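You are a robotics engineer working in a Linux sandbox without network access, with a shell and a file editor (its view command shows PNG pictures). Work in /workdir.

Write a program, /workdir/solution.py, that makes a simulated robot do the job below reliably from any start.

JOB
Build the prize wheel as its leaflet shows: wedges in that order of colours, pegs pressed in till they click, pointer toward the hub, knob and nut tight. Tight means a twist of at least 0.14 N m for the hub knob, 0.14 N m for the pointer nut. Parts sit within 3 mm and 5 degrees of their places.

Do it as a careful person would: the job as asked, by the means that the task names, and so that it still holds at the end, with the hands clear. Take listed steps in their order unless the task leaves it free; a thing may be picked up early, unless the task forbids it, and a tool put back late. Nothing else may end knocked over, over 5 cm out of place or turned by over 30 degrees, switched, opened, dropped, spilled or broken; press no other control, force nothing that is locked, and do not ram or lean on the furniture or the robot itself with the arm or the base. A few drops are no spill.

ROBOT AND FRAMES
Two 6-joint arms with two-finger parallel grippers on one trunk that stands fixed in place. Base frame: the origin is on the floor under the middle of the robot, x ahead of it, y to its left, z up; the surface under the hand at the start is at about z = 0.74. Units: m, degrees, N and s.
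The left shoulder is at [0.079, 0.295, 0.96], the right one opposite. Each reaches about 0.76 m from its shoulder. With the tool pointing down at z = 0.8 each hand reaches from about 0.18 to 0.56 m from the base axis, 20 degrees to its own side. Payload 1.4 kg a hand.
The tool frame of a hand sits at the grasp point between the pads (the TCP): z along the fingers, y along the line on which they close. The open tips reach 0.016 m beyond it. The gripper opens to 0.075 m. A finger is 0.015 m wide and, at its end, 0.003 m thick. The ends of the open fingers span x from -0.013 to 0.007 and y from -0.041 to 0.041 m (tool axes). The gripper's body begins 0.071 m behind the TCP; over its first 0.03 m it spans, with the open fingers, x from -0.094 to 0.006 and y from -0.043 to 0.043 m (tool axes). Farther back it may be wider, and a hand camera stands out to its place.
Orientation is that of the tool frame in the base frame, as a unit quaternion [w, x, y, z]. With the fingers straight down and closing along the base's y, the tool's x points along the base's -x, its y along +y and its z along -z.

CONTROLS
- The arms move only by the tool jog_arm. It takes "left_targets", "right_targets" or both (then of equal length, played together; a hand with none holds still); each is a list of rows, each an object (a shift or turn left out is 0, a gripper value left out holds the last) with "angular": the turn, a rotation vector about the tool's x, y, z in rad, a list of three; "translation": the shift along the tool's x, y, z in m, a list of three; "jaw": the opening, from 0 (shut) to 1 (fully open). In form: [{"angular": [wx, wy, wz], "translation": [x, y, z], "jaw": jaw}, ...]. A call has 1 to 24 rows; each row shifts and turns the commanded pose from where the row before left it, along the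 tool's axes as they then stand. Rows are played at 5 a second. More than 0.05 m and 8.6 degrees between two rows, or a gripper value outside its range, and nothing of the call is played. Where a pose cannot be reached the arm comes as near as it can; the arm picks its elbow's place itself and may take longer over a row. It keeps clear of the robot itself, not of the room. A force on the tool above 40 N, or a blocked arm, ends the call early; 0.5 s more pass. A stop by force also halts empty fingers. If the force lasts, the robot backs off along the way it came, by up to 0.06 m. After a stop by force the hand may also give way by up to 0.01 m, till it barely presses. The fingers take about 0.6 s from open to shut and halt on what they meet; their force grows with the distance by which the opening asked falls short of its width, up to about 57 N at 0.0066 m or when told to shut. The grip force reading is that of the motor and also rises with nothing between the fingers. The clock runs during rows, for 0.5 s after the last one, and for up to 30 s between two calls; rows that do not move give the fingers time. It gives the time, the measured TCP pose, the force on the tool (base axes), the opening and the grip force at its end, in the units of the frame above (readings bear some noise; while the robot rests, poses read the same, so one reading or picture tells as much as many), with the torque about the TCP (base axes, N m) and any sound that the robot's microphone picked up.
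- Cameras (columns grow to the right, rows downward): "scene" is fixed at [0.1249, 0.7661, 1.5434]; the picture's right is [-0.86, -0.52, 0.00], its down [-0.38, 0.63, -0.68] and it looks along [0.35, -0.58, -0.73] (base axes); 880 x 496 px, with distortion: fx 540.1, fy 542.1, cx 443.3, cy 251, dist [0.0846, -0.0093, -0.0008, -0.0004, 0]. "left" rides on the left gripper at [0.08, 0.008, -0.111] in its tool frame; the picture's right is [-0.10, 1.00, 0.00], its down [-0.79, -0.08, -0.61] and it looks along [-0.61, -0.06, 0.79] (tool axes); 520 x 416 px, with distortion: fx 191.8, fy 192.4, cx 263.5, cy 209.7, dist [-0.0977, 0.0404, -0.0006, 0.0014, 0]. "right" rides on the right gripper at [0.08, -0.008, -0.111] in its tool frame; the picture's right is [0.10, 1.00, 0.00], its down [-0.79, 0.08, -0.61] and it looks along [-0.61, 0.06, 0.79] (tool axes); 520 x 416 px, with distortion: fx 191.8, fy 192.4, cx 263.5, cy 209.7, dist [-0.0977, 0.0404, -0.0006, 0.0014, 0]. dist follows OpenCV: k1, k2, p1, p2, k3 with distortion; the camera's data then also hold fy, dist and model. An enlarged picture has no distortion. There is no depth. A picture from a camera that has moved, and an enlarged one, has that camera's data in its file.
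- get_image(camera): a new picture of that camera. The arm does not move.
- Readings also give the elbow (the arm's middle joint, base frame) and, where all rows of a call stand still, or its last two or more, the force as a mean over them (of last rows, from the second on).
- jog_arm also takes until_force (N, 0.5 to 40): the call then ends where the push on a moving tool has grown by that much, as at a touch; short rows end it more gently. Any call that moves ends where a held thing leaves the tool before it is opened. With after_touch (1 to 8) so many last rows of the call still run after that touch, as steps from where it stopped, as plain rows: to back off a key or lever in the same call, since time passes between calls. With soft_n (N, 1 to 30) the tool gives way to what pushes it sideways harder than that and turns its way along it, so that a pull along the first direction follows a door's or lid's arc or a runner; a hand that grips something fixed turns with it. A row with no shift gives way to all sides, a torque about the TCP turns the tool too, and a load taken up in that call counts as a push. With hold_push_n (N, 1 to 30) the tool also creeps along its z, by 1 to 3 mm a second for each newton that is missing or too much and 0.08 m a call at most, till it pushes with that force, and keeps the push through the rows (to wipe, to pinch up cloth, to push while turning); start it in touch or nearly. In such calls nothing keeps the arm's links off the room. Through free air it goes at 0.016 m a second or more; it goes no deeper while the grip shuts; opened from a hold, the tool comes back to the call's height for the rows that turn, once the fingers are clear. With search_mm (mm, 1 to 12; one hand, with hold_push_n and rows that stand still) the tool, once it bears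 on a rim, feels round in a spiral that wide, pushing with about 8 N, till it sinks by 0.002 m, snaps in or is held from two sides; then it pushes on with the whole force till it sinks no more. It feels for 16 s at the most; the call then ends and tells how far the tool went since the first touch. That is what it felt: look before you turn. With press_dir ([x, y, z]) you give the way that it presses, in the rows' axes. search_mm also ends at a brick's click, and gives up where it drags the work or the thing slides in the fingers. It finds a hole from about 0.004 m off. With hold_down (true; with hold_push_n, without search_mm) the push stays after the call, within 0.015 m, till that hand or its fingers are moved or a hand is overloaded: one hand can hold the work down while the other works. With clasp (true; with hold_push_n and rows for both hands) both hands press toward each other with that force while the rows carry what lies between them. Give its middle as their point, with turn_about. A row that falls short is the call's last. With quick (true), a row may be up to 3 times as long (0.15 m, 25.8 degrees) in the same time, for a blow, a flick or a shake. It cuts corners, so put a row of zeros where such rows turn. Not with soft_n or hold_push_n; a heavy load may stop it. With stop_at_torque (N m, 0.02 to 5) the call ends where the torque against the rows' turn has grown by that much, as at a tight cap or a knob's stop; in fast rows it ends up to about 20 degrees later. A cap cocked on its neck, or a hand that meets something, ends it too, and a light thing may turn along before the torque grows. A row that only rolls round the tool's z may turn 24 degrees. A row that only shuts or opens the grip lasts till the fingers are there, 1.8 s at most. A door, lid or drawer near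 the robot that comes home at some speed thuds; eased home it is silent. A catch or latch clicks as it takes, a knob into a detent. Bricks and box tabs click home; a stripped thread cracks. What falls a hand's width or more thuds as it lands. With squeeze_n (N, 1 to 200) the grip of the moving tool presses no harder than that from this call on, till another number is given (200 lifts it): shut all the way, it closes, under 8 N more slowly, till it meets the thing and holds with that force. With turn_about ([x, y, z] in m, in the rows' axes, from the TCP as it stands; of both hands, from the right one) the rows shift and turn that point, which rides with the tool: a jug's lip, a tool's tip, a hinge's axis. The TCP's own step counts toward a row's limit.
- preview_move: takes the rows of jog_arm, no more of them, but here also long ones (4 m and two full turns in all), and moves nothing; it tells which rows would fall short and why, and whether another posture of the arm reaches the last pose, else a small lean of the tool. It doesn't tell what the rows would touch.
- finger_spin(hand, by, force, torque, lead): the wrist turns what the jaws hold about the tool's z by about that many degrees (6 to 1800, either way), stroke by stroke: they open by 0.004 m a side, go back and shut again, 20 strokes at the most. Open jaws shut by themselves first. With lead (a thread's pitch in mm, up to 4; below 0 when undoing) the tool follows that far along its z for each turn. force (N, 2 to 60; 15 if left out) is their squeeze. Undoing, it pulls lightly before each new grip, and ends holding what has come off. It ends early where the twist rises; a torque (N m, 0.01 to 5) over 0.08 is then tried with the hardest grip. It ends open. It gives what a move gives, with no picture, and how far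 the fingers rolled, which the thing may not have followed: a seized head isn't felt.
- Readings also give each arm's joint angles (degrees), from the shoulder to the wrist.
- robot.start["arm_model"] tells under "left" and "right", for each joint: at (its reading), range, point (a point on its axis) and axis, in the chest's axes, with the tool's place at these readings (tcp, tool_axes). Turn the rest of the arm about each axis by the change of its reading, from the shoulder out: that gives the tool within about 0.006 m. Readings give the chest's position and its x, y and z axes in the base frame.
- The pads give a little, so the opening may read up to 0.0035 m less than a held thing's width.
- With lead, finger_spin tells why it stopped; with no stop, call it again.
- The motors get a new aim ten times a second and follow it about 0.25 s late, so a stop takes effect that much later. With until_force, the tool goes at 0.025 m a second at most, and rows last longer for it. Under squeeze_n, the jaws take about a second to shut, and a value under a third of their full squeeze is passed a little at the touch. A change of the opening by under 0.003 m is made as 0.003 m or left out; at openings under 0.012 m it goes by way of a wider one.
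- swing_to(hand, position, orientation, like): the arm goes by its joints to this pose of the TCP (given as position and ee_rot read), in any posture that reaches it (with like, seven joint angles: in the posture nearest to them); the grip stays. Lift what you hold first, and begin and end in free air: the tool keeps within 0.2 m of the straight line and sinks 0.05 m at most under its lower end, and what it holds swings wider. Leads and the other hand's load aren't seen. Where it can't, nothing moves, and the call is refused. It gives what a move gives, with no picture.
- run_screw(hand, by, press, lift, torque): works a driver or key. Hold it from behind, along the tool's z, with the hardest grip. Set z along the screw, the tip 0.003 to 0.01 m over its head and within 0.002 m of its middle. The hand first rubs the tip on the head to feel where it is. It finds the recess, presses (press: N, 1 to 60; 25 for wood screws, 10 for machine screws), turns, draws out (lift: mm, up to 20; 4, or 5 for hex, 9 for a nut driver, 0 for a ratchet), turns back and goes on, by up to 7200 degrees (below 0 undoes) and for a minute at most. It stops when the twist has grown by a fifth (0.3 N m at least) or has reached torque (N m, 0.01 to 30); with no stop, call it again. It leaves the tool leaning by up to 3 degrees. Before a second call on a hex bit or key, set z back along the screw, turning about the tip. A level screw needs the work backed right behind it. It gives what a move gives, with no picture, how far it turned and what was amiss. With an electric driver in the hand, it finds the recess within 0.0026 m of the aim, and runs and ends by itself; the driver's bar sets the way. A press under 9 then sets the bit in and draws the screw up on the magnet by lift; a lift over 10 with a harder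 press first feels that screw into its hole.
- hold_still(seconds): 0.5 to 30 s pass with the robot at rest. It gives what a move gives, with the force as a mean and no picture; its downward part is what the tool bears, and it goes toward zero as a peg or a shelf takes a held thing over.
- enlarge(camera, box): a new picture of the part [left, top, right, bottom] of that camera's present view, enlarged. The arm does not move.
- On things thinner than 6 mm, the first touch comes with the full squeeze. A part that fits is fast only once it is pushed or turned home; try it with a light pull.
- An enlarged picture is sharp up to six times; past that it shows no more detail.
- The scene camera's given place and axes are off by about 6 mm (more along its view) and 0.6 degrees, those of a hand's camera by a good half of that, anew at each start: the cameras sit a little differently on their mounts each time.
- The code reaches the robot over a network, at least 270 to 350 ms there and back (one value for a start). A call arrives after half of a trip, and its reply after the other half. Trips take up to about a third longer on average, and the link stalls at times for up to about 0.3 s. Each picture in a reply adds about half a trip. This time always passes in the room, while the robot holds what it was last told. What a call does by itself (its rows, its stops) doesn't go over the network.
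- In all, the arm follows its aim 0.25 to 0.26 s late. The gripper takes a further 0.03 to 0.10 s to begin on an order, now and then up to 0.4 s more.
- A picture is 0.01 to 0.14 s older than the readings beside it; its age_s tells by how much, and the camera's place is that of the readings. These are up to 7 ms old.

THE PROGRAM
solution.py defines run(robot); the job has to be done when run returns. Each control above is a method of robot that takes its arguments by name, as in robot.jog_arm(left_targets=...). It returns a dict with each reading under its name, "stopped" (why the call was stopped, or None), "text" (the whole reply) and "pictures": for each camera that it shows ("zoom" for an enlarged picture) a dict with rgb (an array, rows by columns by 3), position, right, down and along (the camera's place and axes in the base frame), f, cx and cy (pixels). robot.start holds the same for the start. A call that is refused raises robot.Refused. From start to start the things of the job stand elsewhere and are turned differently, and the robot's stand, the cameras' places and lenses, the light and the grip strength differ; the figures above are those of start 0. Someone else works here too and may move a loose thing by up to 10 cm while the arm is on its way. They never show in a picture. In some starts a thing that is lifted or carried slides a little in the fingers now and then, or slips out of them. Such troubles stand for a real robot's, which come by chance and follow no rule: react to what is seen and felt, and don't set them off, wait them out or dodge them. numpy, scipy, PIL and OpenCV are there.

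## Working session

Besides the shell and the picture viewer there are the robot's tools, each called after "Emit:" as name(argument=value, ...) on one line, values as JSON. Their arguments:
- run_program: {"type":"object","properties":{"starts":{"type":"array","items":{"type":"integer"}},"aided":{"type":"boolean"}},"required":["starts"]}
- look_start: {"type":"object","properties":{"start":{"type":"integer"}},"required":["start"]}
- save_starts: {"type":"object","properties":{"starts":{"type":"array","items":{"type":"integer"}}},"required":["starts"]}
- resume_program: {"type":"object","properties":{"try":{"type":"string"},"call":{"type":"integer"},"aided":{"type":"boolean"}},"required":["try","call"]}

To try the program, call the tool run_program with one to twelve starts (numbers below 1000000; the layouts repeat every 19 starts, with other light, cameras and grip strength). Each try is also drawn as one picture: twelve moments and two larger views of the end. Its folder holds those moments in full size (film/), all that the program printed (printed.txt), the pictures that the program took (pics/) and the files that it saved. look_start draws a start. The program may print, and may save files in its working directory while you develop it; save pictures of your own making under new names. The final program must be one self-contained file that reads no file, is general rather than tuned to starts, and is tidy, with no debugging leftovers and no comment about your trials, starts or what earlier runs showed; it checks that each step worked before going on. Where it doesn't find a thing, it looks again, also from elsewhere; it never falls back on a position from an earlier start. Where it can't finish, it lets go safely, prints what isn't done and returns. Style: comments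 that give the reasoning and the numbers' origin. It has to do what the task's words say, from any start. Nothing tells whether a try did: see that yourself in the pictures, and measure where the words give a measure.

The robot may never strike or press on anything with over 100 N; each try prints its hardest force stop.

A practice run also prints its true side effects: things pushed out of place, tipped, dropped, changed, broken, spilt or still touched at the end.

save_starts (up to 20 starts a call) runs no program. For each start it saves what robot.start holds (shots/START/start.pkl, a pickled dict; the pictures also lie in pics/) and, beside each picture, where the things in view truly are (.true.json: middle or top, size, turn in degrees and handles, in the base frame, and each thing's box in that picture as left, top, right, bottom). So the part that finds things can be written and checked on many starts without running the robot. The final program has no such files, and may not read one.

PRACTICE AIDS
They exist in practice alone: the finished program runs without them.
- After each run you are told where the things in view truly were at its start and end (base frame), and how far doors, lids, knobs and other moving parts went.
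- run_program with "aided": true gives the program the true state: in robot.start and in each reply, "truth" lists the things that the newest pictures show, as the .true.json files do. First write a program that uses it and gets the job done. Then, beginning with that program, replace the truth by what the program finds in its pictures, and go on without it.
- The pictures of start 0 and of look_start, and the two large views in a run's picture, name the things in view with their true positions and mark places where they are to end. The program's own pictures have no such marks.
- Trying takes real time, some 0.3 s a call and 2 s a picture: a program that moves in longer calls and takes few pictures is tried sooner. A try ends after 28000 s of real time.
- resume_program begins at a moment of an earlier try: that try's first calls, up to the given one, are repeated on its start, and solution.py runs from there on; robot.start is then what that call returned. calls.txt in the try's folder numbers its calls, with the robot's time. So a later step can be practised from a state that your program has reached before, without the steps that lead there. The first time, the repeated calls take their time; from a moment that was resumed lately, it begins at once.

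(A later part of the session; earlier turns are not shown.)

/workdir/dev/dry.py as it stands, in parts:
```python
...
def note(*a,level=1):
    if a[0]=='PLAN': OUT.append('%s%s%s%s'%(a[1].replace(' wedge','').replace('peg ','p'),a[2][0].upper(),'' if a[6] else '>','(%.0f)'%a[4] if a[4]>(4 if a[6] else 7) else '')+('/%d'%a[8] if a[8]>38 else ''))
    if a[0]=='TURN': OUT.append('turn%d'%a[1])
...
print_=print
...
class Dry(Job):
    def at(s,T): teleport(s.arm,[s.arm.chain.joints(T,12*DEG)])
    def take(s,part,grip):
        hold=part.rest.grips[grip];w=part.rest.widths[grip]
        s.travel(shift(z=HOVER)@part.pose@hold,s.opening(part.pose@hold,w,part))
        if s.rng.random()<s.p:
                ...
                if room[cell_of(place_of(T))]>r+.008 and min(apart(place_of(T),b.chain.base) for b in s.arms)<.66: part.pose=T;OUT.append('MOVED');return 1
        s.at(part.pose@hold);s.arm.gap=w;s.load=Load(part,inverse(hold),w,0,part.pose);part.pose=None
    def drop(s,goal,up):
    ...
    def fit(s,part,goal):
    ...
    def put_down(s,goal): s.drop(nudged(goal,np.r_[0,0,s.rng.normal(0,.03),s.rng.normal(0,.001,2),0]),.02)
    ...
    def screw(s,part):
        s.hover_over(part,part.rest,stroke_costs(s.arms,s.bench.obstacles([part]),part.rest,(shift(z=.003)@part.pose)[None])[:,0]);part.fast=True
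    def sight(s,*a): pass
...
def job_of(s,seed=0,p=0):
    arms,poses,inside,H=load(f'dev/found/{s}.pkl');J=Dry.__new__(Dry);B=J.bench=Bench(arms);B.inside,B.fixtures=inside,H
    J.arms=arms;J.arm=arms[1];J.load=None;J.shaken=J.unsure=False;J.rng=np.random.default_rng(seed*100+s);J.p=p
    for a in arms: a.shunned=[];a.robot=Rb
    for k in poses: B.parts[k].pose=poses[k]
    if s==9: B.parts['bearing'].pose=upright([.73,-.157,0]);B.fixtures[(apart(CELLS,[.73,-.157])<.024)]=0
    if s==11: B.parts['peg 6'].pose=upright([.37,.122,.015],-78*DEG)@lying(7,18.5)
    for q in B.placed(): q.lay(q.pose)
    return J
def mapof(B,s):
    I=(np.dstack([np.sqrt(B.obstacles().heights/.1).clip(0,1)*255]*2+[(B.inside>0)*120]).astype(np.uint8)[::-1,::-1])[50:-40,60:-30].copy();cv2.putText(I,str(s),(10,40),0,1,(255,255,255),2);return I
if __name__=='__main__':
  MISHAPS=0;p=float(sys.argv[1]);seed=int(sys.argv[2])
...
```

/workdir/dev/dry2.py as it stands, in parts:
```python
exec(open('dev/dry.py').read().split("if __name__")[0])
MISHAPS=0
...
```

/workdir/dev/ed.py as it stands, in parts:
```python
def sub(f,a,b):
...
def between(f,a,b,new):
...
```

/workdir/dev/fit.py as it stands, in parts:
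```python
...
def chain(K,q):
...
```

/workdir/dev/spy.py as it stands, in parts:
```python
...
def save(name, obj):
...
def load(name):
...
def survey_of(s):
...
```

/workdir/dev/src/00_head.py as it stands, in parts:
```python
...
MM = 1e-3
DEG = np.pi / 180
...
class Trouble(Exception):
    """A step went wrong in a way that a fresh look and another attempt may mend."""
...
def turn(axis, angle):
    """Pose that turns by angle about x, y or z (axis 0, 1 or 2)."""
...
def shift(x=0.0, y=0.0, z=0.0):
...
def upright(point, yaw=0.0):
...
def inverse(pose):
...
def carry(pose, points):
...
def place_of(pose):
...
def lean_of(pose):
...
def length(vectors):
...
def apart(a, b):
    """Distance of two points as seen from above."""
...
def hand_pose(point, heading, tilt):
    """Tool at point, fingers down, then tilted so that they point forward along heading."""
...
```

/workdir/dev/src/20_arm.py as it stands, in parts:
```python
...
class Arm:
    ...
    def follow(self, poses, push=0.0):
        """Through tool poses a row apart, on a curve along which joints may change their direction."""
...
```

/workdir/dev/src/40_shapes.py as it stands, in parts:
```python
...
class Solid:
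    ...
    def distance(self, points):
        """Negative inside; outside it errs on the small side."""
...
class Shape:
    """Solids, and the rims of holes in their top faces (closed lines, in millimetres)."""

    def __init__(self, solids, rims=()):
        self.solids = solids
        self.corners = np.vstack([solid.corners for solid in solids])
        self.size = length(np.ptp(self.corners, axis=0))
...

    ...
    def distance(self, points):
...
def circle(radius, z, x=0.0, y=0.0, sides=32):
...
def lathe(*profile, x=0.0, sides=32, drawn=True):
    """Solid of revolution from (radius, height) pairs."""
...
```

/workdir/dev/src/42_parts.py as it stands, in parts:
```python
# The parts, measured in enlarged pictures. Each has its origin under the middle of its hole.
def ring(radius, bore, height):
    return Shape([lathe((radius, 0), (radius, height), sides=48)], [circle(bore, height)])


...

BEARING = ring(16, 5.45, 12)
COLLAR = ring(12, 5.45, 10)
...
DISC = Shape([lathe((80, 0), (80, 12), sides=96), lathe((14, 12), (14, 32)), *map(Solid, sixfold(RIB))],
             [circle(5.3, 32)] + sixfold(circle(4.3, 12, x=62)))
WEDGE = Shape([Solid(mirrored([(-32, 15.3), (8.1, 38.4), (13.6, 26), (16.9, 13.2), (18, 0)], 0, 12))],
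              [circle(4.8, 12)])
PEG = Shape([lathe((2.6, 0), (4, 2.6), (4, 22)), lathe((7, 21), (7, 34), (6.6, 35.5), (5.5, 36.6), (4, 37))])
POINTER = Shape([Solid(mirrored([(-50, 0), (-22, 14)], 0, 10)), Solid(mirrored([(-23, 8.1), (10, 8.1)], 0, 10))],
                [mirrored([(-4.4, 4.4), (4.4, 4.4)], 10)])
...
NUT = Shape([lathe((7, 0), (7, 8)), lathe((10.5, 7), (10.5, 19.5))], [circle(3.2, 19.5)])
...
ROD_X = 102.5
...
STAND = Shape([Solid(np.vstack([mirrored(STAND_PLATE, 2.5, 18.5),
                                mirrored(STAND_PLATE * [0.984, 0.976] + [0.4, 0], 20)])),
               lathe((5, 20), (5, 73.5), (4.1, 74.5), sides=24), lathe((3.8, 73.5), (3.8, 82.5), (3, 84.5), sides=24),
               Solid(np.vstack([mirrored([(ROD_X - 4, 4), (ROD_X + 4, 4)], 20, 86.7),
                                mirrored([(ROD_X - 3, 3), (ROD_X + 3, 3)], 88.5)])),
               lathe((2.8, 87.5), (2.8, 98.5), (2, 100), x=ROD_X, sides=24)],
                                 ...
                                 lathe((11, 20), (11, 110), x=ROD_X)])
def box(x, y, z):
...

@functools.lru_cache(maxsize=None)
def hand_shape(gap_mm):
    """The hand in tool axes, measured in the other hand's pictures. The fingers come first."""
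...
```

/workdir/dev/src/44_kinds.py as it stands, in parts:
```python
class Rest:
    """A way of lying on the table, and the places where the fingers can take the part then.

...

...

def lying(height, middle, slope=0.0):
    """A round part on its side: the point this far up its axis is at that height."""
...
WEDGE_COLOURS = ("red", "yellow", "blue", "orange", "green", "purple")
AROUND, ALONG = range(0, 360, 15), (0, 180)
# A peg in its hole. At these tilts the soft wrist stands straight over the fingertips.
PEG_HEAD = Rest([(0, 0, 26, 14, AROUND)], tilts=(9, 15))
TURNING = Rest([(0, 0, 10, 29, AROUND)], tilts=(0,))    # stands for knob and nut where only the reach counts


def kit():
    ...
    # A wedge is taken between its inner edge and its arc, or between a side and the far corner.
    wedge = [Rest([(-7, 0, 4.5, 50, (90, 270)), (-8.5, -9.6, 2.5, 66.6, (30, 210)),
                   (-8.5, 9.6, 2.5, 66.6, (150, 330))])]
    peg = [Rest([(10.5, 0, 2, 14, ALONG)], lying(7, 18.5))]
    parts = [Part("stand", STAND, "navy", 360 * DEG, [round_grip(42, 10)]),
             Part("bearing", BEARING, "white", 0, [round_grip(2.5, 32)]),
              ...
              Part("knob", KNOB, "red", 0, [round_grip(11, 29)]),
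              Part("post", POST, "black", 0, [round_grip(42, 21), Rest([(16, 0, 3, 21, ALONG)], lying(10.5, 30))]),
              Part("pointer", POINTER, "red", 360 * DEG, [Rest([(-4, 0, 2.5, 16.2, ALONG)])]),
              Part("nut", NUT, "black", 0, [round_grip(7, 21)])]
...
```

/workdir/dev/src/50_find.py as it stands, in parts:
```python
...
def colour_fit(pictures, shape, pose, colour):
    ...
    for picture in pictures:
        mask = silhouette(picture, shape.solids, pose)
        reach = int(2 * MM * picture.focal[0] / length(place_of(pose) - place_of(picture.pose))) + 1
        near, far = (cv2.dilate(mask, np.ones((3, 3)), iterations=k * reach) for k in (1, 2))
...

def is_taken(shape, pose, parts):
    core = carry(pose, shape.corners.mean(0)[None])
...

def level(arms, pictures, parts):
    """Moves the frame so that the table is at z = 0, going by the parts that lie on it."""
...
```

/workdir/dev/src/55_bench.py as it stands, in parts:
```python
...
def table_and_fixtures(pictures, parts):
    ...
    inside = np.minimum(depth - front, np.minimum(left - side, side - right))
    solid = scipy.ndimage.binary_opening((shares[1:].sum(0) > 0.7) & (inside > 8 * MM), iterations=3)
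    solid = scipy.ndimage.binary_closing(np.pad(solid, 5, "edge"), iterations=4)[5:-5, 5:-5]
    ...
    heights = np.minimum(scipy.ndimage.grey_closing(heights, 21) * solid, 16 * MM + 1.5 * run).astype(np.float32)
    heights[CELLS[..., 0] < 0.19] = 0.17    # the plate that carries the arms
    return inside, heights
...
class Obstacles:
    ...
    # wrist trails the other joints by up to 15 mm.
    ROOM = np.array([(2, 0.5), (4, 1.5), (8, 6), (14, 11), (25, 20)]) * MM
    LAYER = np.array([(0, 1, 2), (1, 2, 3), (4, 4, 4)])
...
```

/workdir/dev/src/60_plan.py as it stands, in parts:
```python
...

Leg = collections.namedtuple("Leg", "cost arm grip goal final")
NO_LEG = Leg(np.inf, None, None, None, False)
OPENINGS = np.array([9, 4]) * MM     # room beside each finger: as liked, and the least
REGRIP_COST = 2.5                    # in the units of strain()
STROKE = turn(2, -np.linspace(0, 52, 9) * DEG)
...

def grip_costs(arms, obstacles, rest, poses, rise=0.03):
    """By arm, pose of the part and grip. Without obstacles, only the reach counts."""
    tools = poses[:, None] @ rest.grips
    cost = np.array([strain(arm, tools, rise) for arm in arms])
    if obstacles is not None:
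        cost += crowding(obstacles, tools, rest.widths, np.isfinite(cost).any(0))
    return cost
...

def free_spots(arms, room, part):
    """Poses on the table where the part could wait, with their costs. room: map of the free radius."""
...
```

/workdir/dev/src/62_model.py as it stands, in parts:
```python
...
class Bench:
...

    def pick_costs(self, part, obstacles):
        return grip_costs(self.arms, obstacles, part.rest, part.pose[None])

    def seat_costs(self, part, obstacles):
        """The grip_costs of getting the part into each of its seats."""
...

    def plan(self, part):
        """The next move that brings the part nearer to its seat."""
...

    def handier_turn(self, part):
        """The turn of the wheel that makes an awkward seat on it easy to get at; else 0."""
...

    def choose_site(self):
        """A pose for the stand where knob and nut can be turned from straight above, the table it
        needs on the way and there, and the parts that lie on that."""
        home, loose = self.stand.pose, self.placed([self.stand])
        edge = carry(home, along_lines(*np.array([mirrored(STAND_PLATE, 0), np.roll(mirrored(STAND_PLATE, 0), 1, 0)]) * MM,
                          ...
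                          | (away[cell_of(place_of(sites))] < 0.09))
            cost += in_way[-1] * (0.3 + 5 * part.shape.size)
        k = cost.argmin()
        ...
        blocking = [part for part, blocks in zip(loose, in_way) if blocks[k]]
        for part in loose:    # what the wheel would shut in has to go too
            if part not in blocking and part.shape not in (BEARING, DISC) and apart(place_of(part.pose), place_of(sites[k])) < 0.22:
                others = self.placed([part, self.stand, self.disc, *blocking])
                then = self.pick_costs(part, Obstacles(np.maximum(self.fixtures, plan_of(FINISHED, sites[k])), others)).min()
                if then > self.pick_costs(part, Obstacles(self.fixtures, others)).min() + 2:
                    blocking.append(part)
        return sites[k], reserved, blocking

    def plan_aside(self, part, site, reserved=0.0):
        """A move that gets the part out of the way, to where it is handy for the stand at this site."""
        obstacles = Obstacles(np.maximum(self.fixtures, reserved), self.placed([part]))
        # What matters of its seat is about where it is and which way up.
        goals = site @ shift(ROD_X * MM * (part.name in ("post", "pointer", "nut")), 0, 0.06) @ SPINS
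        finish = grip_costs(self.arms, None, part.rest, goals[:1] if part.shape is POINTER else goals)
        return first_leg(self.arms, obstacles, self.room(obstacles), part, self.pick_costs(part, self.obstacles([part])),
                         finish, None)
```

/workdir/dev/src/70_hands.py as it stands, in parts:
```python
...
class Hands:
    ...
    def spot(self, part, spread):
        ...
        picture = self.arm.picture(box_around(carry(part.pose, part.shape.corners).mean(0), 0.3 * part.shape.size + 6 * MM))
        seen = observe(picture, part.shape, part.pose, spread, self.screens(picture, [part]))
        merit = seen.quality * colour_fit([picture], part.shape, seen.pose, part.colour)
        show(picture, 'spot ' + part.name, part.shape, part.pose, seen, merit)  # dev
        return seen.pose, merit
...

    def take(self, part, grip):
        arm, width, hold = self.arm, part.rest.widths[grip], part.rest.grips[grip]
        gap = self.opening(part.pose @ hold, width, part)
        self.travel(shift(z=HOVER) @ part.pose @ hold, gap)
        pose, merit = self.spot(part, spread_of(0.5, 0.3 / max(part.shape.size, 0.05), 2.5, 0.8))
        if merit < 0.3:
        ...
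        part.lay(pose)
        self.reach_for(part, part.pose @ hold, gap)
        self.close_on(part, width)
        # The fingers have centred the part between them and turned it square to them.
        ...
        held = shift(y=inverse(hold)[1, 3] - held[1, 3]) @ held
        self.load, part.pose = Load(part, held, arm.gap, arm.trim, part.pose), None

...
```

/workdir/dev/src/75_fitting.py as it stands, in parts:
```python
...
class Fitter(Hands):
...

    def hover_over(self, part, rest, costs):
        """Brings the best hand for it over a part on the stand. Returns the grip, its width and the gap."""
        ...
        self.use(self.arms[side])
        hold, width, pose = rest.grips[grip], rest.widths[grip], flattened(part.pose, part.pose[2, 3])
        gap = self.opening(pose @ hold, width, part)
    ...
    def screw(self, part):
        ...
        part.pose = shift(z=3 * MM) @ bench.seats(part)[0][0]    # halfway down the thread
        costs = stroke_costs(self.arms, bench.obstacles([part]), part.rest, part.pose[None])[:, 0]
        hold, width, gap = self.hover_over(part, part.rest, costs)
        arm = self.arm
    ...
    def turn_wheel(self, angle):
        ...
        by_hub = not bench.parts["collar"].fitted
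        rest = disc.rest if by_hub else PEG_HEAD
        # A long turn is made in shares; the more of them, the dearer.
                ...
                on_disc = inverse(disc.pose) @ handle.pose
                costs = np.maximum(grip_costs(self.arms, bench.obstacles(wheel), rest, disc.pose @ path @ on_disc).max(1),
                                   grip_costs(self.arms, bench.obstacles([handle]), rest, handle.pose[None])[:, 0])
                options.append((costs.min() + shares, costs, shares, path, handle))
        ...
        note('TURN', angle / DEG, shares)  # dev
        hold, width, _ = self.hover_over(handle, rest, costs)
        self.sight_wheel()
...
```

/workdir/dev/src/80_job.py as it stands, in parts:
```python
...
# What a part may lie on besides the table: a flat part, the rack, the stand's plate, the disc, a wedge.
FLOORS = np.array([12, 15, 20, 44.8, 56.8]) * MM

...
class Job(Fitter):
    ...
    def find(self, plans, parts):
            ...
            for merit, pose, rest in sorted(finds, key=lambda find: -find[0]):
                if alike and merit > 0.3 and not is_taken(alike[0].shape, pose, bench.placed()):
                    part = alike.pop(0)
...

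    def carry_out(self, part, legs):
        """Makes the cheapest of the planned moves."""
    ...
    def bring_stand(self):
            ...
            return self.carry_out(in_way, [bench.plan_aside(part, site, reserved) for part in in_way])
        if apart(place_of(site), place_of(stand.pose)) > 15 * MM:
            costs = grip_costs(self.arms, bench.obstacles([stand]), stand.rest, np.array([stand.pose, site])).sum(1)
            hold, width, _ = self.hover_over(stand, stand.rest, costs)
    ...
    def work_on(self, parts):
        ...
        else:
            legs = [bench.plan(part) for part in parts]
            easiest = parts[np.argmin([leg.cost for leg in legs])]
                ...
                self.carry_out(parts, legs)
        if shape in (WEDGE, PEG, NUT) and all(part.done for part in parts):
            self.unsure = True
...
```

View /workdir/dev/a.png

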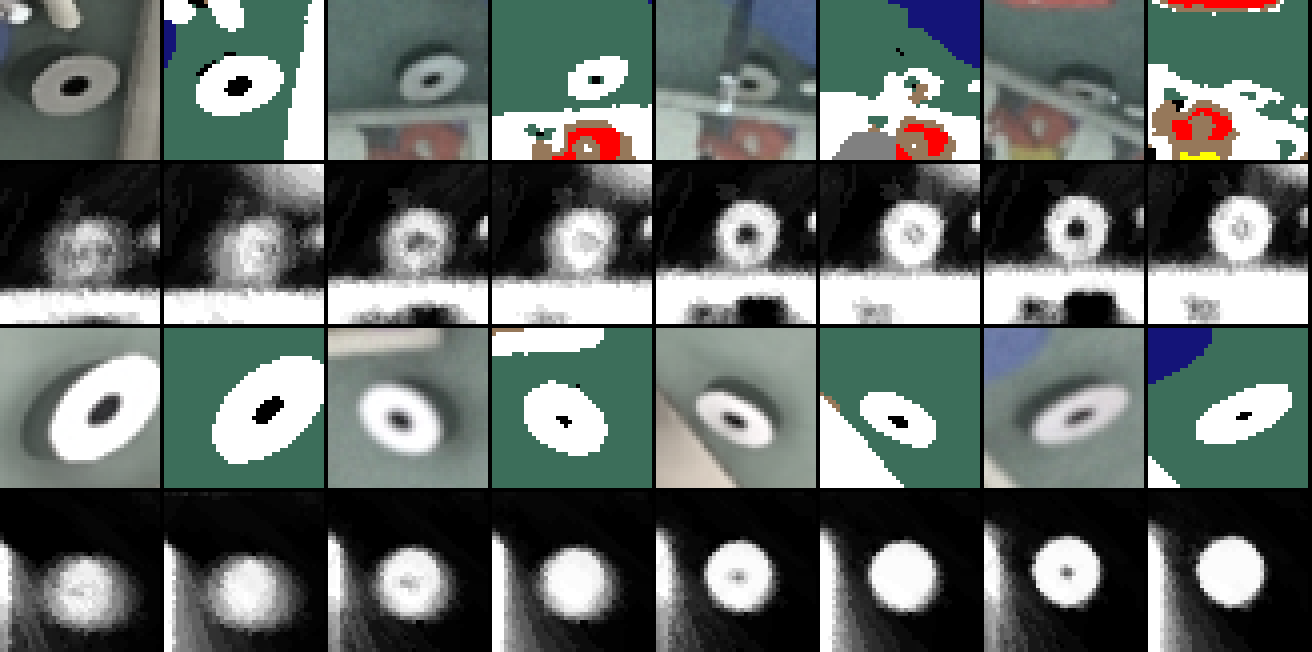

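```bash
cd /workdir; cat dev/ed.py; cp -r dev/src dev/src_bak1; cat > dev/e.py <<'EOF'
exec(open('dev/ed.py').read())
# ---- kinds
between('src/44_kinds.py','class Rest:','def lying(','''# Tool poses in a part's axes, each with the width of the part between the fingers.
Grips = collections.namedtuple("Grips", "tools widths")
AROUND, ALONG, ACROSS = range(0, 360, 15), (0, 180), (90, 270)
BITE_POINT = 9 * MM    # so far beyond the TCP the pads' overlap with a flat part is centred
# Degrees. Past -35 the hand's body would meet the table, past 51 its camera.
TILTS = (-28, -20, -10, 0, 8, 16, 24, 31, 37, 42)
ROUGH_TILTS = (-20, 0, 20, 34, 42, 46, 50, 53)


def grips_at(bites, tilts, pose=np.eye(4), skews=(0,)):
    """A bite is (x, y, height of the fingertips, width, headings), in millimetres and degrees in the
    axes of the table on which the part lies at pose; the fingers close across the heading."""
    x, y, tip, width, heading, tilt, skew = np.transpose(
        [(*np.multiply(bite[:4], MM), *np.multiply([heading, tilt, skew], DEG))
         for bite in bites for heading in bite[4] for tilt in tilts for skew in (skews if bite[4] is ALONG else [0])])
    corners = np.array([[7.3, 15.5], [-4.5, 16]]) * MM - [0, BITE_POINT]    # of a fingertip
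    drop = (corners @ [np.sin(tilt), np.cos(tilt)]).max(0)
    short = 4 * MM * (tilt > 48 * DEG)    # at the very end of its reach, the hand uses the tips' upper corners
    tools = (upright(np.c_[x, y, tip + drop], heading + skew) @ shift(-short)
             @ hand_pose(np.zeros(3), 0.0, tilt) @ shift(z=-BITE_POINT))
    return Grips(inverse(pose) @ tools, width / np.cos(skew) + 14 * MM * np.abs(np.tan(skew)))


class Rest:
    """A way of lying on the table, and how the fingers can take the part then.

    The firm grips are for fitting it. The rough ones only fetch it from far off or out of a corner;
    a slim part that is taken askew swings square as the fingers close.
    """

    def __init__(self, bites, pose=np.eye(4), spare_bites=(), tilts=TILTS):
        self.pose, self.upright = pose, pose[2, 2] > 0.99
        self.firm = grips_at(bites, tilts, pose)
        self.rough, self.squared = (grips_at([*bites, *spare_bites], ROUGH_TILTS, pose, skews)
                                    for skews in ((0, 22, -22, 42, -42), (0,) * 5))


''')
sub('src/44_kinds.py','''AROUND, ALONG = range(0, 360, 15), (0, 180)
# A peg in its hole. At these tilts the soft wrist stands straight over the fingertips.
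PEG_HEAD = Rest([(0, 0, 26, 14, AROUND)], tilts=(9, 15))
TURNING = Rest([(0, 0, 10, 29, AROUND)], tilts=(0,))    # stands for knob and nut where only the reach counts
''','''# A peg in its hole. At these tilts the soft wrist stands straight over the fingertips.
PEG_HEAD = grips_at([(0, 0, 26, 14, AROUND)], (9, 15))
TURNING = grips_at([(0, 0, 10, 29, AROUND)], (0,))    # stands for knob and nut where only the reach counts
RACK_TOP = 18 * MM    # the wooden bar for the pegs, whose holes are 14.5 mm deep
''')
sub('src/44_kinds.py','(-7, 0, 4.5, 50, (90, 270))','(-7, 0, 4.5, 50, ACROSS)')
sub('src/44_kinds.py','''    peg = [Rest([(10.5, 0, 2, 14, ALONG)], lying(7, 18.5))]
''','''    peg = [Rest([(10.5, 0, 2, 14, ALONG)], lying(7, 18.5), [(-7, 0, 2, 8, ALONG), (0, 0, 2, 37, ACROSS)]),
           Rest([(0, 0, 10, 14, AROUND)], shift(z=-14.5 * MM), tilts=(0, 15, 30))]
    post = [round_grip(42, 21),
            Rest([(16, 0, 3, 21, ALONG)], lying(10.5, 30), [(-16, 0, 3, 21, ALONG), (0, 0, 3, 60, ACROSS)])]
    pointer = [Rest([(-4, 0, 2.5, 16.2, ALONG)], spare_bites=[(-20, 0, 2.5, 60, ACROSS)])]
''')
sub('src/44_kinds.py','[round_grip(42, 21), Rest([(16, 0, 3, 21, ALONG)], lying(10.5, 30))])','post)')
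sub('src/44_kinds.py','[Rest([(-4, 0, 2.5, 16.2, ALONG)])]),','pointer),')
# ---- bearing face, floor screen
sub('src/40_shapes.py','''    def __init__(self, solids, rims=()):
        self.solids = solids
''','''    def __init__(self, solids, rims=(), coloured=None):
        self.solids, self.coloured = solids, coloured or solids
''')
sub('src/42_parts.py','''def ring(radius, bore, height):
    return Shape([lathe((radius, 0), (radius, height), sides=48)], [circle(bore, height)])
''','''def ring(radius, bore, height, coloured=None):
    return Shape([lathe((radius, 0), (radius, height), sides=48)], [circle(bore, height)], coloured)
''')
sub('src/42_parts.py','BEARING = ring(16, 5.45, 12)','BEARING = ring(16, 5.45, 12, [lathe((16, 11.9), (16, 12))])    # its bright steel side mirrors the table')
sub('src/42_parts.py','''@functools.lru_cache(maxsize=None)
def hand_shape''','''FLOOR = Shape([box((-50, 50), (-50, 50), (-30, -3))])    # hides what stands in a hole


@functools.lru_cache(maxsize=None)
def hand_shape''')
f='src/50_find.py'
sub(f,'mask = silhouette(picture, shape.solids, pose)\n        reach','mask = silhouette(picture, shape.coloured, pose)\n        reach')
between(f,'def is_taken(','def level(','''def is_taken(part, pose, others):
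    """Whether the part would lie in another one, or so near one of its colour that it may be the same."""
    core = carry(pose, part.shape.corners.mean(0)[None])
    return any(other.shape.distance(carry(inverse(other.pose), core))[0] < (6 if other.colour == part.colour else 4) * MM
               for other in others)


class Plan:
    """The colours of what lies on a floor at this height, give or take doubt millimetres."""

    def __init__(self, pictures, floor=0.0, doubt=2.0, shelves=()):
        self.pictures, self.floor, self.doubt = pictures, floor, doubt
        self.low, self.high = (colour_shares(pictures, floor + height) for height in (3 * MM, 10 * MM))
        self.inland = scipy.ndimage.distance_transform_edt(self.low[0] < 0.4) * CELL
        for part in shelves:    # on these a part may lie far from any bare table
            self.inland[plan_of(part.shape, part.pose) > 0] = 0

    def candidates(self, part, count, known):
        """Where such a part may be, as (merit, pose, rest), best first."""
        shape, finds, colour = part.shape, [], COLOURS.index(part.colour)
        # In slanting views a part hides the table behind it; only its plan has its colour at both heights.
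        share = self.high[colour] if shape is BEARING else np.minimum(self.low[colour], self.high[colour])
        for other in known:
            share = share * (plan_of(other.shape, other.pose) < self.floor + 3 * MM)
        spread = spread_of(0.7, 20 if shape is DISC else 0.4 / max(shape.size, 0.05), 2.5, self.doubt)
        for rest in part.rests:
            if rest.pose[2, 3] < 0 and self.floor != RACK_TOP:
                continue
            for pose in likely_poses(share, self.inland, part, rest, self.floor, count + 4):
                views = [] if is_taken(part, pose, known) else best_views(self.pictures, shape, pose, 3)
                if colour_fit(views, shape, pose, part.colour) > 0.35:
                    pose, _, quality = fit_to_views(views, shape, pose, spread, [(FLOOR, pose @ inverse(rest.pose))])
                    finds.append((quality * colour_fit(views, shape, pose, part.colour), pose, rest))
        return sorted(finds, key=lambda find: -find[0])


''')
sub('src/80_job.py','is_taken(alike[0].shape, pose, bench.placed())','is_taken(alike[0], pose, bench.placed())')
sub('src/80_job.py','FLOORS = np.array([12, 15, 20, 44.8, 56.8]) * MM','FLOORS = (12 * MM, RACK_TOP, 20 * MM, 44.8 * MM, 56.8 * MM)')
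# ---- fixtures
between('src/55_bench.py','    solid = scipy.ndimage.binary_opening((shares[1:]','    heights[CELLS[..., 0] < 0.19]','''    # The rack hides some table behind it, but only its own plan is covered at the height of its top too.
    covered = np.minimum(shares[1:].sum(0), colour_shares(pictures, RACK_TOP, parts)[1:].sum(0))
    solid = scipy.ndimage.binary_opening((covered > 0.7) & (inside > 8 * MM), iterations=3)
    solid = scipy.ndimage.binary_closing(np.pad(solid, 9, "edge"), np.ones((3, 3)), iterations=5)[9:-9, 9:-9]
    # The one wide thing within reach is the leaflet, which leans back by 37 degrees.
    wide = grown(np.uint8(scipy.ndimage.distance_transform_edt(solid) * CELL > 25 * MM), 50 * MM)
    run = np.cumsum(solid, 0)
    run = (run - np.maximum.accumulate(run * ~solid, 0)) * CELL
    heights = np.float32(solid * np.where(wide, np.minimum(6 * MM + 1.45 * run, 0.3), RACK_TOP + 1 * MM))
''')
sub('src/55_bench.py','(4, 1.5), (8, 6), (14, 11)','(4, 1.5), (8, 4.5), (14, 11)')
# ---- plan
f='src/60_plan.py'
between(f,'Leg = collections','OPENINGS =','''# The tool's pose and the part's width as the open fingers come down, and when they have closed.
Grip = collections.namedtuple("Grip", "approach span hold width")
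Leg = collections.namedtuple("Leg", "cost part arm grip goal final")
NO_LEG = Leg(np.inf, None, None, None, None, False)
''')
sub(f,'REGRIP_COST = 2.5                    # in the units of strain()','REGRIP_COST, ROUGH_COST = 2.5, 2.5   # in the units of strain()')
s=open('dev/'+f).read()
s=s.replace('obstacles, rest, poses','obstacles, grips, poses').replace('rest.grips','grips.tools').replace('rest.widths','grips.widths')
s=s[:s.index('def free_spots')]+'''def best_of(legs):
    return min(legs, key=lambda leg: leg.cost, default=NO_LEG)


def free_spots(arms, room, part):
    """Poses on the table where the part could wait, with their costs. room: map of the free radius."""
    yaws = np.arange(0, 360, 20) * DEG if part.period or not part.rest.upright else np.zeros(1)
    lies = turn(2, yaws) @ inverse(part.footing) @ part.pose
    places, points = at_height(CELLS[::5, ::5][room[::5, ::5] > 14 * MM], 0.0), skin(part.shape.solids, 14 * MM)
    spare = np.transpose([room[cell_of(places[:, None] + carry(lie, points))].min(1) for lie in lies])
    cost = np.where(spare > 7 * MM, 2 * np.maximum(1 - spare / 0.045, 0) ** 2, np.inf)
    cost += 1.5 * apart(places, place_of(part.pose))[:, None]
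    # Some spots are for the left hand's reach, some for the right's, some for both.
    far, keep = np.array([np.maximum(apart(places, arm.chain.base) - 0.45, 0) for arm in arms]), np.zeros(len(places), bool)
    for beyond in (far[0], far[1], far.max(0)):
        rank = cost.min(1) + 12 * beyond
        for _ in range(14):
            keep[rank.argmin()] = True
            rank[apart(places, places[rank.argmin()]) < 25 * MM] = np.inf
    place, lie = np.nonzero(keep[:, None] & np.isfinite(cost))
    return upright(places[place]) @ lies[lie], cost[place, lie]


def by_way_of_spot(arms, around, obstacles, spots, part, rough, finish, limit):
    """The cheapest move, below this limit, to a spot from which the part can go on.

    around and obstacles are what is in the way where it is taken and where it is put down.
    """
    rest, (poses, prices) = part.rest, spots
    reaching, holding = (rest.rough, rest.squared) if rough else (rest.firm, rest.firm)
    start = grip_costs(arms, around, reaching, part.pose[None]) + REGRIP_COST + rough * ROUGH_COST
    usable = np.nonzero(np.isfinite(start).any((0, 1)))[0]
    if start.min() + finish.min() >= limit:
        return NO_LEG
    start, held = start[..., usable], Grips(holding.tools[usable], holding.widths[usable])

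    def costs(obstacles, these):
        down, up = start + grip_costs(arms, obstacles, held, poses[these]), grip_costs(arms, obstacles, rest.firm, poses[these])
        # If need be, it is put down once more on the way.
        onward = np.minimum((up + finish).min((0, 2)), up.min((0, 2)) + finish.min() + 3 * REGRIP_COST)
        return down + (onward + prices[these])[:, None]

    best, bounds = NO_LEG, costs(None, slice(None)).min((0, 2))
    for tried, k in enumerate(np.argsort(bounds)):
        if bounds[k] >= min(best.cost, limit) - 0.002 * tried:
            break
        total = costs(obstacles, [k])
        if total.min() < min(best.cost, limit):
            side, _, grip = cheapest(total)
            best = Leg(total.min(), part, arms[side], grip_of(reaching, holding, usable[grip]), poses[k], False)
    return best


def grip_of(reaching, holding, k):
    return Grip(reaching.tools[k], reaching.widths[k], holding.tools[k], holding.widths[k])
'''
open('dev/'+f,'w').write(s)
f='src/62_model.py'
between(f,'    def pick_costs','    def seat_costs','''    def pick_cost(self, part, obstacles):
        firm, rough = (grip_costs(self.arms, obstacles, grips, part.pose[None]).min()
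                       for grips in (part.rest.firm, part.rest.rough))
        return min(firm, rough + ROUGH_COST)

''')
s=open('dev/'+f).read().replace('obstacles, part.rest, ','obstacles, part.rest.firm, ');open('dev/'+f,'w').write(s)
between(f,'    def plan(self','    def handier_turn','''    def detour(self, part, finish, reserved=0.0, limit=np.inf):
        """A move to a spot on the table. finish: the costs, by arm and firm grip, of what is to follow."""
        if part.rest.pose[2, 3] < 0:    # a peg from the rack will not stand on the table
            return NO_LEG
        around, obstacles = self.obstacles([part]), Obstacles(np.maximum(self.fixtures, reserved), self.placed([part]))
        spots, best = free_spots(self.arms, self.room(obstacles), part), NO_LEG
        for rough in (False, True):
            best = best_of([best, by_way_of_spot(self.arms, around, obstacles, spots, part, rough,
                                                 finish.min(1, keepdims=True), min(best.cost, limit))])
        return best

    def plan(self, parts):
        """The next move that brings one of these parts nearer to its seat."""
        legs, costs = [], []
        for part in parts:
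            obstacles, firm = self.obstacles([part]), part.rest.firm
            start, finish = grip_costs(self.arms, obstacles, firm, part.pose[None]), self.seat_costs(part, obstacles)
            side, goal, grip = cheapest(start + finish)
            legs.append(Leg((start + finish).min(), part, self.arms[side], grip_of(firm, firm, grip),
                            self.seats(part)[0][goal], True))
            costs.append((start.min() + finish.min() + REGRIP_COST, finish))
        for part, (bound, finish) in zip(parts, costs):
            limit = best_of(legs).cost
            if np.isfinite(finish.min()) and (bound < limit or limit > finish.min() + REGRIP_COST + ROUGH_COST):
                legs.append(self.detour(part, finish, limit=limit))
        return best_of(legs)

''')
between(f,'    def choose_site','        home, loose','''    def choose_site(self, stuck):
        """A pose for the stand where knob and nut can be turned from straight above, the table it
        needs on the way and there, and the parts that lie on that; the stuck ones have to stay."""
''')
sub(f,'cost += in_way[-1] * (0.3 + 5 * part.shape.size)','cost[in_way[-1]] += np.inf if part in stuck else 0.3 + 5 * part.shape.size')
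s=open('dev/'+f).read()
s=s[:s.index('        for part in loose:    # what the wheel')]+'''        for part in loose:    # what the wheel would shut in has to go too
            if part not in blocking + stuck:
                others = self.placed([part, self.stand, self.disc, *blocking])
                wheel = plan_of(STAND if part.shape in (BEARING, DISC) else FINISHED, sites[k])
                then = self.pick_cost(part, Obstacles(np.maximum(self.fixtures, wheel), others))
                if then > 3 and then > self.pick_cost(part, Obstacles(self.fixtures, others)) + 2:
                    blocking.append(part)
        return sites[k], reserved, blocking

    def plan_aside(self, part, site, reserved):
        """A move that gets the part out of the way, to where it is handy for the stand at this site."""
        # What matters of its seat is about where it is and which way up.
        goals = site @ shift(ROD_X * MM * (part.name in ("post", "pointer", "nut")), 0, 0.06) @ SPINS
        finish = grip_costs(self.arms, None, part.rest.firm, goals[:1] if part.shape is POINTER else goals)
        return self.detour(part, np.minimum(finish, 12), reserved)

    def plan_access(self, part, site, reserved):
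        """A move that takes a neighbour away from where the hand has to be to take this part."""
        loose, grips = self.placed([part, *self.assembly()]), part.rest.rough
        costs = grip_costs(self.arms, self.obstacles([part, *loose]), grips, part.pose[None]).min((0, 1))
        usable = np.nonzero(np.isfinite(costs))[0]
        tools, widths = part.pose @ grips.tools[usable], grips.widths[usable]
        blocks = np.array([crowding(Obstacles(0 * self.fixtures, [other]), tools, widths, usable >= 0) == np.inf
                           for other in loose]).reshape(len(loose), len(usable))
        for k in np.argsort(costs[usable] + 5 * blocks.sum(0))[:6]:
            hand = Shape(hand_shape(round(opened(widths[k], OPENINGS[0]) / MM)).solids + HAND_BACK)
            lane = np.maximum(reserved, np.minimum(plan_of(hand, tools[k]), 1 * MM))
            leg = best_of(self.plan_aside(other, site, lane) for other in itertools.compress(loose, blocks[:, k]))
            if leg.part:
                return leg
        return NO_LEG
'''
open('dev/'+f,'w').write(s)
# ---- hands
f='src/70_hands.py'
between(f,'    def take(self','        pose, merit = self.spot(part, spread_of(0.5','''    def take(self, part, grip):
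        arm, gap = self.arm, self.opening(part.pose @ grip.approach, grip.span, part)
        self.travel(shift(z=HOVER) @ part.pose @ grip.approach, gap)
''')
between(f,'        self.reach_for(part, part.pose @ hold, gap)\n        self.close_on(part, width)','        self.load, part.pose = Load','''        self.reach_for(part, part.pose @ grip.approach, gap)
        self.close_on(part, grip.width)
        # The fingers have centred the part between them and turned it square to them.
        part.pose = part.pose @ grip.approach @ inverse(grip.hold)
        held = inverse(arm.pose) @ part.pose
        held = shift(y=inverse(grip.hold)[1, 3] - held[1, 3]) @ held
''')
sub(f,'''        seen = observe(picture, part.shape, part.pose, spread, self.screens(picture, [part]))
        merit = seen.quality * colour_fit([picture], part.shape, seen.pose, part.colour)
''','''        screens = self.screens(picture, [part]) + [(FLOOR, part.footing)] * (not part.fitted)
        seen = observe(picture, part.shape, part.pose, spread, screens)
        # Seen at a glancing angle, colours pale; sharp edges then make up for that.
        merit = seen.quality * max(colour_fit([picture], part.shape, seen.pose, part.colour), 0.5)
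''')
f='src/75_fitting.py'
sub(f,'def hover_over(self, part, rest, costs):','def hover_over(self, part, grips, costs):')
sub(f,'rest.grips[grip], rest.widths[grip]','grips.tools[grip], grips.widths[grip]')
sub(f,'bench.obstacles([part]), part.rest, part.pose[None])[:, 0]\n        hold, width, gap = self.hover_over(part, part.rest, costs)','bench.obstacles([part]), part.rest.firm, part.pose[None])[:, 0]\n        hold, width, gap = self.hover_over(part, part.rest.firm, costs)')
sub(f,'rest = disc.rest if by_hub else PEG_HEAD','grips = disc.rest.firm if by_hub else PEG_HEAD')
sub(f,'bench.obstacles(wheel), rest,','bench.obstacles(wheel), grips,');sub(f,'bench.obstacles([handle]), rest,','bench.obstacles([handle]), grips,');sub(f,'self.hover_over(handle, rest, costs)','self.hover_over(handle, grips, costs)')
f='src/80_job.py'
between(f,'    def carry_out','        if apart(place_of(site)','''    def carry_out(self, leg):
        note('PLAN', leg.part.name, leg.arm.side, 'cost', leg.cost, 'final', leg.final, 'tilt', (np.pi - lean_of(leg.part.pose @ leg.grip.hold)) / DEG, 'width', leg.grip.width / MM, 'span', leg.grip.span / MM)  # dev
        self.use(leg.arm)
        self.take(leg.part, leg.grip)
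        if leg.final:
            self.fit(leg.part, leg.goal)
        else:
            self.put_down(leg.goal)

    def bring_stand(self):
        """Clears the way for the stand, one part a time, and then draws it to where the hands work best."""
        bench, stand, stuck = self.bench, self.bench.stand, []
        while True:
            site, reserved, in_way = bench.choose_site(stuck)
            note('SITE', place_of(site) / MM, [part.name for part in in_way])  # dev
            if not in_way:
                break
            for planner in (bench.plan_aside, bench.plan_access):
                leg = best_of(planner(part, site, reserved) for part in in_way)
                if leg.part:
                    return self.carry_out(leg)
            stuck += in_way
''')
s=open('dev/'+f).read().replace('stand.rest, ','stand.rest.firm, ');open('dev/'+f,'w').write(s)
between(f,'            legs = [bench.plan(part)','        if shape in (WEDGE, PEG, NUT)','''            leg = bench.plan(parts)
            if shape in (WEDGE, PEG) and (angle := bench.handier_turn(leg.part or parts[0])):
                return self.turn_wheel(angle)
            if np.isinf(leg.cost):
                leg = best_of(bench.plan_access(part, bench.stand.pose, plan_of(FINISHED, bench.stand.pose)) for part in parts)
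            if np.isinf(leg.cost):
                raise Trouble(f"no hand can move the {parts[0].name} as it has to")
            self.carry_out(leg)
''')
# ---- dry
f='dry.py'
sub(f,"""        hold=part.rest.grips[grip];w=part.rest.widths[grip]
        s.travel(shift(z=HOVER)@part.pose@hold,s.opening(part.pose@hold,w,part))""","""        hold=grip.hold;w=grip.width
        s.travel(shift(z=HOVER)@part.pose@grip.approach,s.opening(part.pose@grip.approach,grip.span,part))""")
sub(f,"s.at(part.pose@hold);s.arm.gap=w","s.at(part.pose@grip.approach);s.arm.gap=w")
sub(f,"s.hover_over(part,part.rest,stroke_costs(s.arms,s.bench.obstacles([part]),part.rest,","s.hover_over(part,part.rest.firm,stroke_costs(s.arms,s.bench.obstacles([part]),part.rest.firm,")
sub(f,"""+('/%d'%a[8] if a[8]>38 else ''))""","""+('/%d'%round(a[8]) if a[8]>43 else '')+('s' if a[12]>a[10]+1 else '')+('w%d'%a[10] if a[1][:3] in('peg','poi') and abs(a[10]-15)>2 else ''))""")
between(f,"    for k in poses: B.parts[k].pose=poses[k]","    for q in B.placed()","    for k,(T,r) in poses.items(): B.parts[k].pose=T;B.parts[k].rest=B.parts[k].rests[r]\n")
EOF
python dev/e.py && cat > dev/stock.py <<'EOF'
exec(open('dev/dry.py').read().split("if __name__")[0])
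for s in map(int,sys.argv[1:]):
    r,arms,P=survey_of(s);job=Job.__new__(Job);job.arms=arms;B=job.bench=Bench(arms);t=time.time();job.take_stock(P)
    old=load(f'dev/found/{s}.pkl')[1];old={k:(v[0] if isinstance(v,tuple) else v) for k,v in old.items()}
    odd=[(p.name,p.pose is not None and (place_of(p.pose)/MM).round()) for p in B.parts.values() if p.pose is None or min(length(place_of(p.pose)-place_of(T)) for T in old.values() if T is not None)>.004]
    print_(s,'t%.0f'%(time.time()-t),odd,flush=True)
    for a in arms: a.robot=None;a.reply=None
    save(f'dev/found/{s}.pkl',(arms,{k:(p.pose,p.rests.index(p.rest)) for k,p in B.parts.items()},B.inside,B.fixtures));cv2.imwrite(f'dev/map{s}.png',mapof(B,s))
EOF
cp -r dev/found dev/found_bak; export OMP_NUM_THREADS=1; (python dev/stock.py 9 0 1 2 3 4 5 6 7 8 > dev/o1 2>&1 &  python dev/stock.py 11 10 12 13 14 15 16 17 18 > dev/o2 2>&1; wait); cat dev/o1 dev/o2
```

```text
def sub(f,a,b):
    f='/workdir/dev/'+f; s=open(f).read(); assert s.count(a)==1,(f,a,s.count(a)); open(f,'w').write(s.replace(a,b))
def between(f,a,b,new):
    f='/workdir/dev/'+f; s=open(f).read(); i=s.index(a); j=s.index(b,i) if b else len(s); open(f,'w').write(s[:i]+new+s[j:])
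9 t18 [('bearing', array([ 721., -152.,    0.]))]
0 t15 []
1 t19 []
2 t17 []
3 t17 []
4 t17 []
5 t17 []
6 t16 []
7 t15 []
8 t16 []
11 t24 [('peg 6', array([373., 117.,   4.]))]
10 t16 []
12 t16 []
13 t16 []
14 t16 []
15 t16 []
16 t16 []
17 t16 []
18 t15 []
```

```bash
cd /workdir; export OMP_NUM_THREADS=1; (timeout 570 python dev/dry.py 0 0 0 2 4 6 8 10 12 14 16 18 > dev/o1 2>&1 &  timeout 570 python dev/dry.py 0 0 9 11 1 3 5 7 13 15 17 > dev/o2 2>&1; wait); cat dev/o1 dev/o2
```

```text
0 OK t35 [41. 13.] 33 collarL> postL> blueL> p1R> bearingL discL blueL yellowL orangeR> orangeL purpleR> purpleL greenR> greenL redR>(9)/46 redR p1R p3L p4L> p4L p2L> p2L p6L>(7) p6L p5L>(13)w37 p5L turn164 collarL knobL postL pointerL nutR> nutL
2 OK t24 [41. -4.] 31 postR> purpleL> orangeL> bearingL discL blueR yellowR redR orangeL purpleL> purpleL greenR> greenR p2L p4L p1R(5) p5L>(7) p5L p3L>(8)sw8 p3L p6L>(15)/50sw8 p6R turn104 collarR knobL> knobR postR pointerL> pointerR nutL>(8)/46 nutR
4 OK t32 [40.  5.] 30 knobL> nutR> postL> bearingL> p2L> bearingL discL yellowR blueR greenR orangeR purpleR redR> redR p2L p1L p6L> p6L p5L> p5L p4L>(7) p4L p3L>(10)sw8 p3L turn-165 collarL knobL postL pointerL nutR
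6 OK t37 [37. -7.] 31 collarL> knobR> bearingL> orangeL> p2L> bearingL discL purpleR blueR greenR orangeL yellowR> yellowR redR> redR p1L p2L p5L p6L p4L> p4L p3R>(8)sw8 p3L turn90 collarL knobR postL pointerL> pointerR nutL> nutR
8 OK t35 [ 46. -12.] 33 collarR> bearingR> pointerL> orangeL> p1R> bearingR discL blueR purpleR orangeL> orangeL greenR> greenR turn-29 yellowR redR>(9)/46 redR p6R p3L p1R p5L p4L> p4L p2L>(8)w37 p2L turn89 collarR knobR>(13)/53 knobR postL> postR pointerR nutR
10 OK t34 [42.  2.] 28 nutR> bearingL> collarR> orangeL> p6L> bearingL discL purpleR blueR redR orangeL greenR> greenR yellowR> yellowL p3L p4L p6L p1L(4) p2L(5) p5L>(9)sw8 p5L turn-90 collarR knobR postL pointerL nutR
12 OK t34 [37. -6.] 27 collarL> orangeR> p5R> p6R> bearingR discL purpleR orangeR redR greenR yellowR blueR> blueR p6R p1L p5R p4R(4) p3L> p3L p2L>(11) p2R(4) turn59 collarL knobR postL pointerL nutR
14 OK t35 [41. 13.] 32 collarL> postL> nutL> knobL> bearingL> p6L> bearingL discL greenR blueR yellowR orangeR> orangeL purpleR> purpleL redR> redL p6L p3L p1L p2L> p2L p5L> p5R(5) p4L>(8) p4R turn-165 collarL knobL postL pointerL nutL
16 OK t23 [41.  5.] 30 bearingL> nutR> knobR> pointerL> bearingL discL yellowR greenR purpleR blueR orangeR> orangeL redR>(7) redR p3L p1L p6L(4) p5L> p5L p4L> p4L p2L> p2L turn29 collarR knobL> knobL postR pointerL nutR
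18 OK t26 [45. -8.] 32 nutR> collarL> knobR> orangeL> p3L> purpleR>(8) bearingL discL orangeL blueR yellowR purpleR> purpleR greenR> greenR postR> redR> redR p3L p2L p4L p1L p5L p6L> p6L turn-75 collarL knobR postR pointerL> pointerR nutR
9 OK t33 [ 45. -12.] 33 collarR> postR> knobR> p5R> p4L> orangeR> bearingR>(12)/50 bearingR discL purpleR blueR orangeL redR> redR greenR> greenR turn-29 yellowR p5R p2L p4L p1L> p1L p3L(5) p6R>(14)/50w37 p6R turn90 collarR knobR postR pointerL> pointerR nutR
11 OK t37 [36. -7.] 32 collarR> nutR> bearingL> orangeL> p4L> p5R> bearingL discL blueR redR purpleR> purpleR orangeL> orangeL yellowR> yellowR turn-29 greenR p6L p4L p1L p5R p2L> p2L p3L>(12)/46w37 p3L(4) turn-75 collarR knobR postL pointerL nutR
1 OK t30 [41. -8.] 26 postR> nutR> p6L> p1R> p5L> bearingR discL greenR yellowR redR blueR purpleR orangeR p6L p2L p1R p5L p3L p4L(5) turn-150 collarR knobR> knobR postR pointerR nutR
3 OK t35 [39. -4.] 27 purpleR> p3R> p6L>(8)sw8 p5L>(8) bearingL>(8)/46 bearingL discL yellowR orangeR purpleR greenR blueR redR p5L p6L p3R p1L p4L> p4L p2L> p2L turn164 collarL knobR postR pointerL nutR
5 OK t45 [ 46. -10.] 31 collarR> knobR> bearingL> p4R>(8) p3L>(9)sw8 bearingL discL orangeR redR yellowR greenR blueR> blueR purpleR> purpleR p3L p4R p1L p5L p6L>(8) p6L p2L>(9) p2L turn-45 collarR knobR postL> postR pointerL> pointerR nutR
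7 OK t34 [42. -4.] 26 postR> nutL> p6R> bearingR discL blueR yellowR redR greenR purpleR orangeR p6R p1R p4L p3L p5R>(8)w37 p5R p2L>(10)w37 p2L turn-135 collarR knobR postR pointerL nutL> nutR
13 OK t29 [36.  2.] 27 orangeR> collarL> knobR> nutR> bearingL discL purpleR blueR orangeR redR greenR turn29 yellowR p5L p4L p6L p3L(4) p2L> p2L p1R>(8) p1R turn30 collarL knobR postL pointerL nutR
15 OK t29 [37. -9.] 29 knobR> collarL> orangeR> p5R> bearingL discL yellowR blueR purpleR redR greenR> greenR orangeR p5R p1L p3L(4) p6L> p6L p2L> p2L p4R>(7) p4R turn-149 collarL knobR postR pointerL nutR> nutR
17 OK t42 [41. -6.] 35 postL> collarR> knobR> bearingL> nutL> purpleR> p3L> p5L> p4L> bearingL discL orangeR yellowR greenR blueR> blueR redR> redR purpleR> purpleR p3L p4L p5L p2L p6L> p6L p1L> p1L turn-45 collarR knobR postR pointerR nutL> nutR
```

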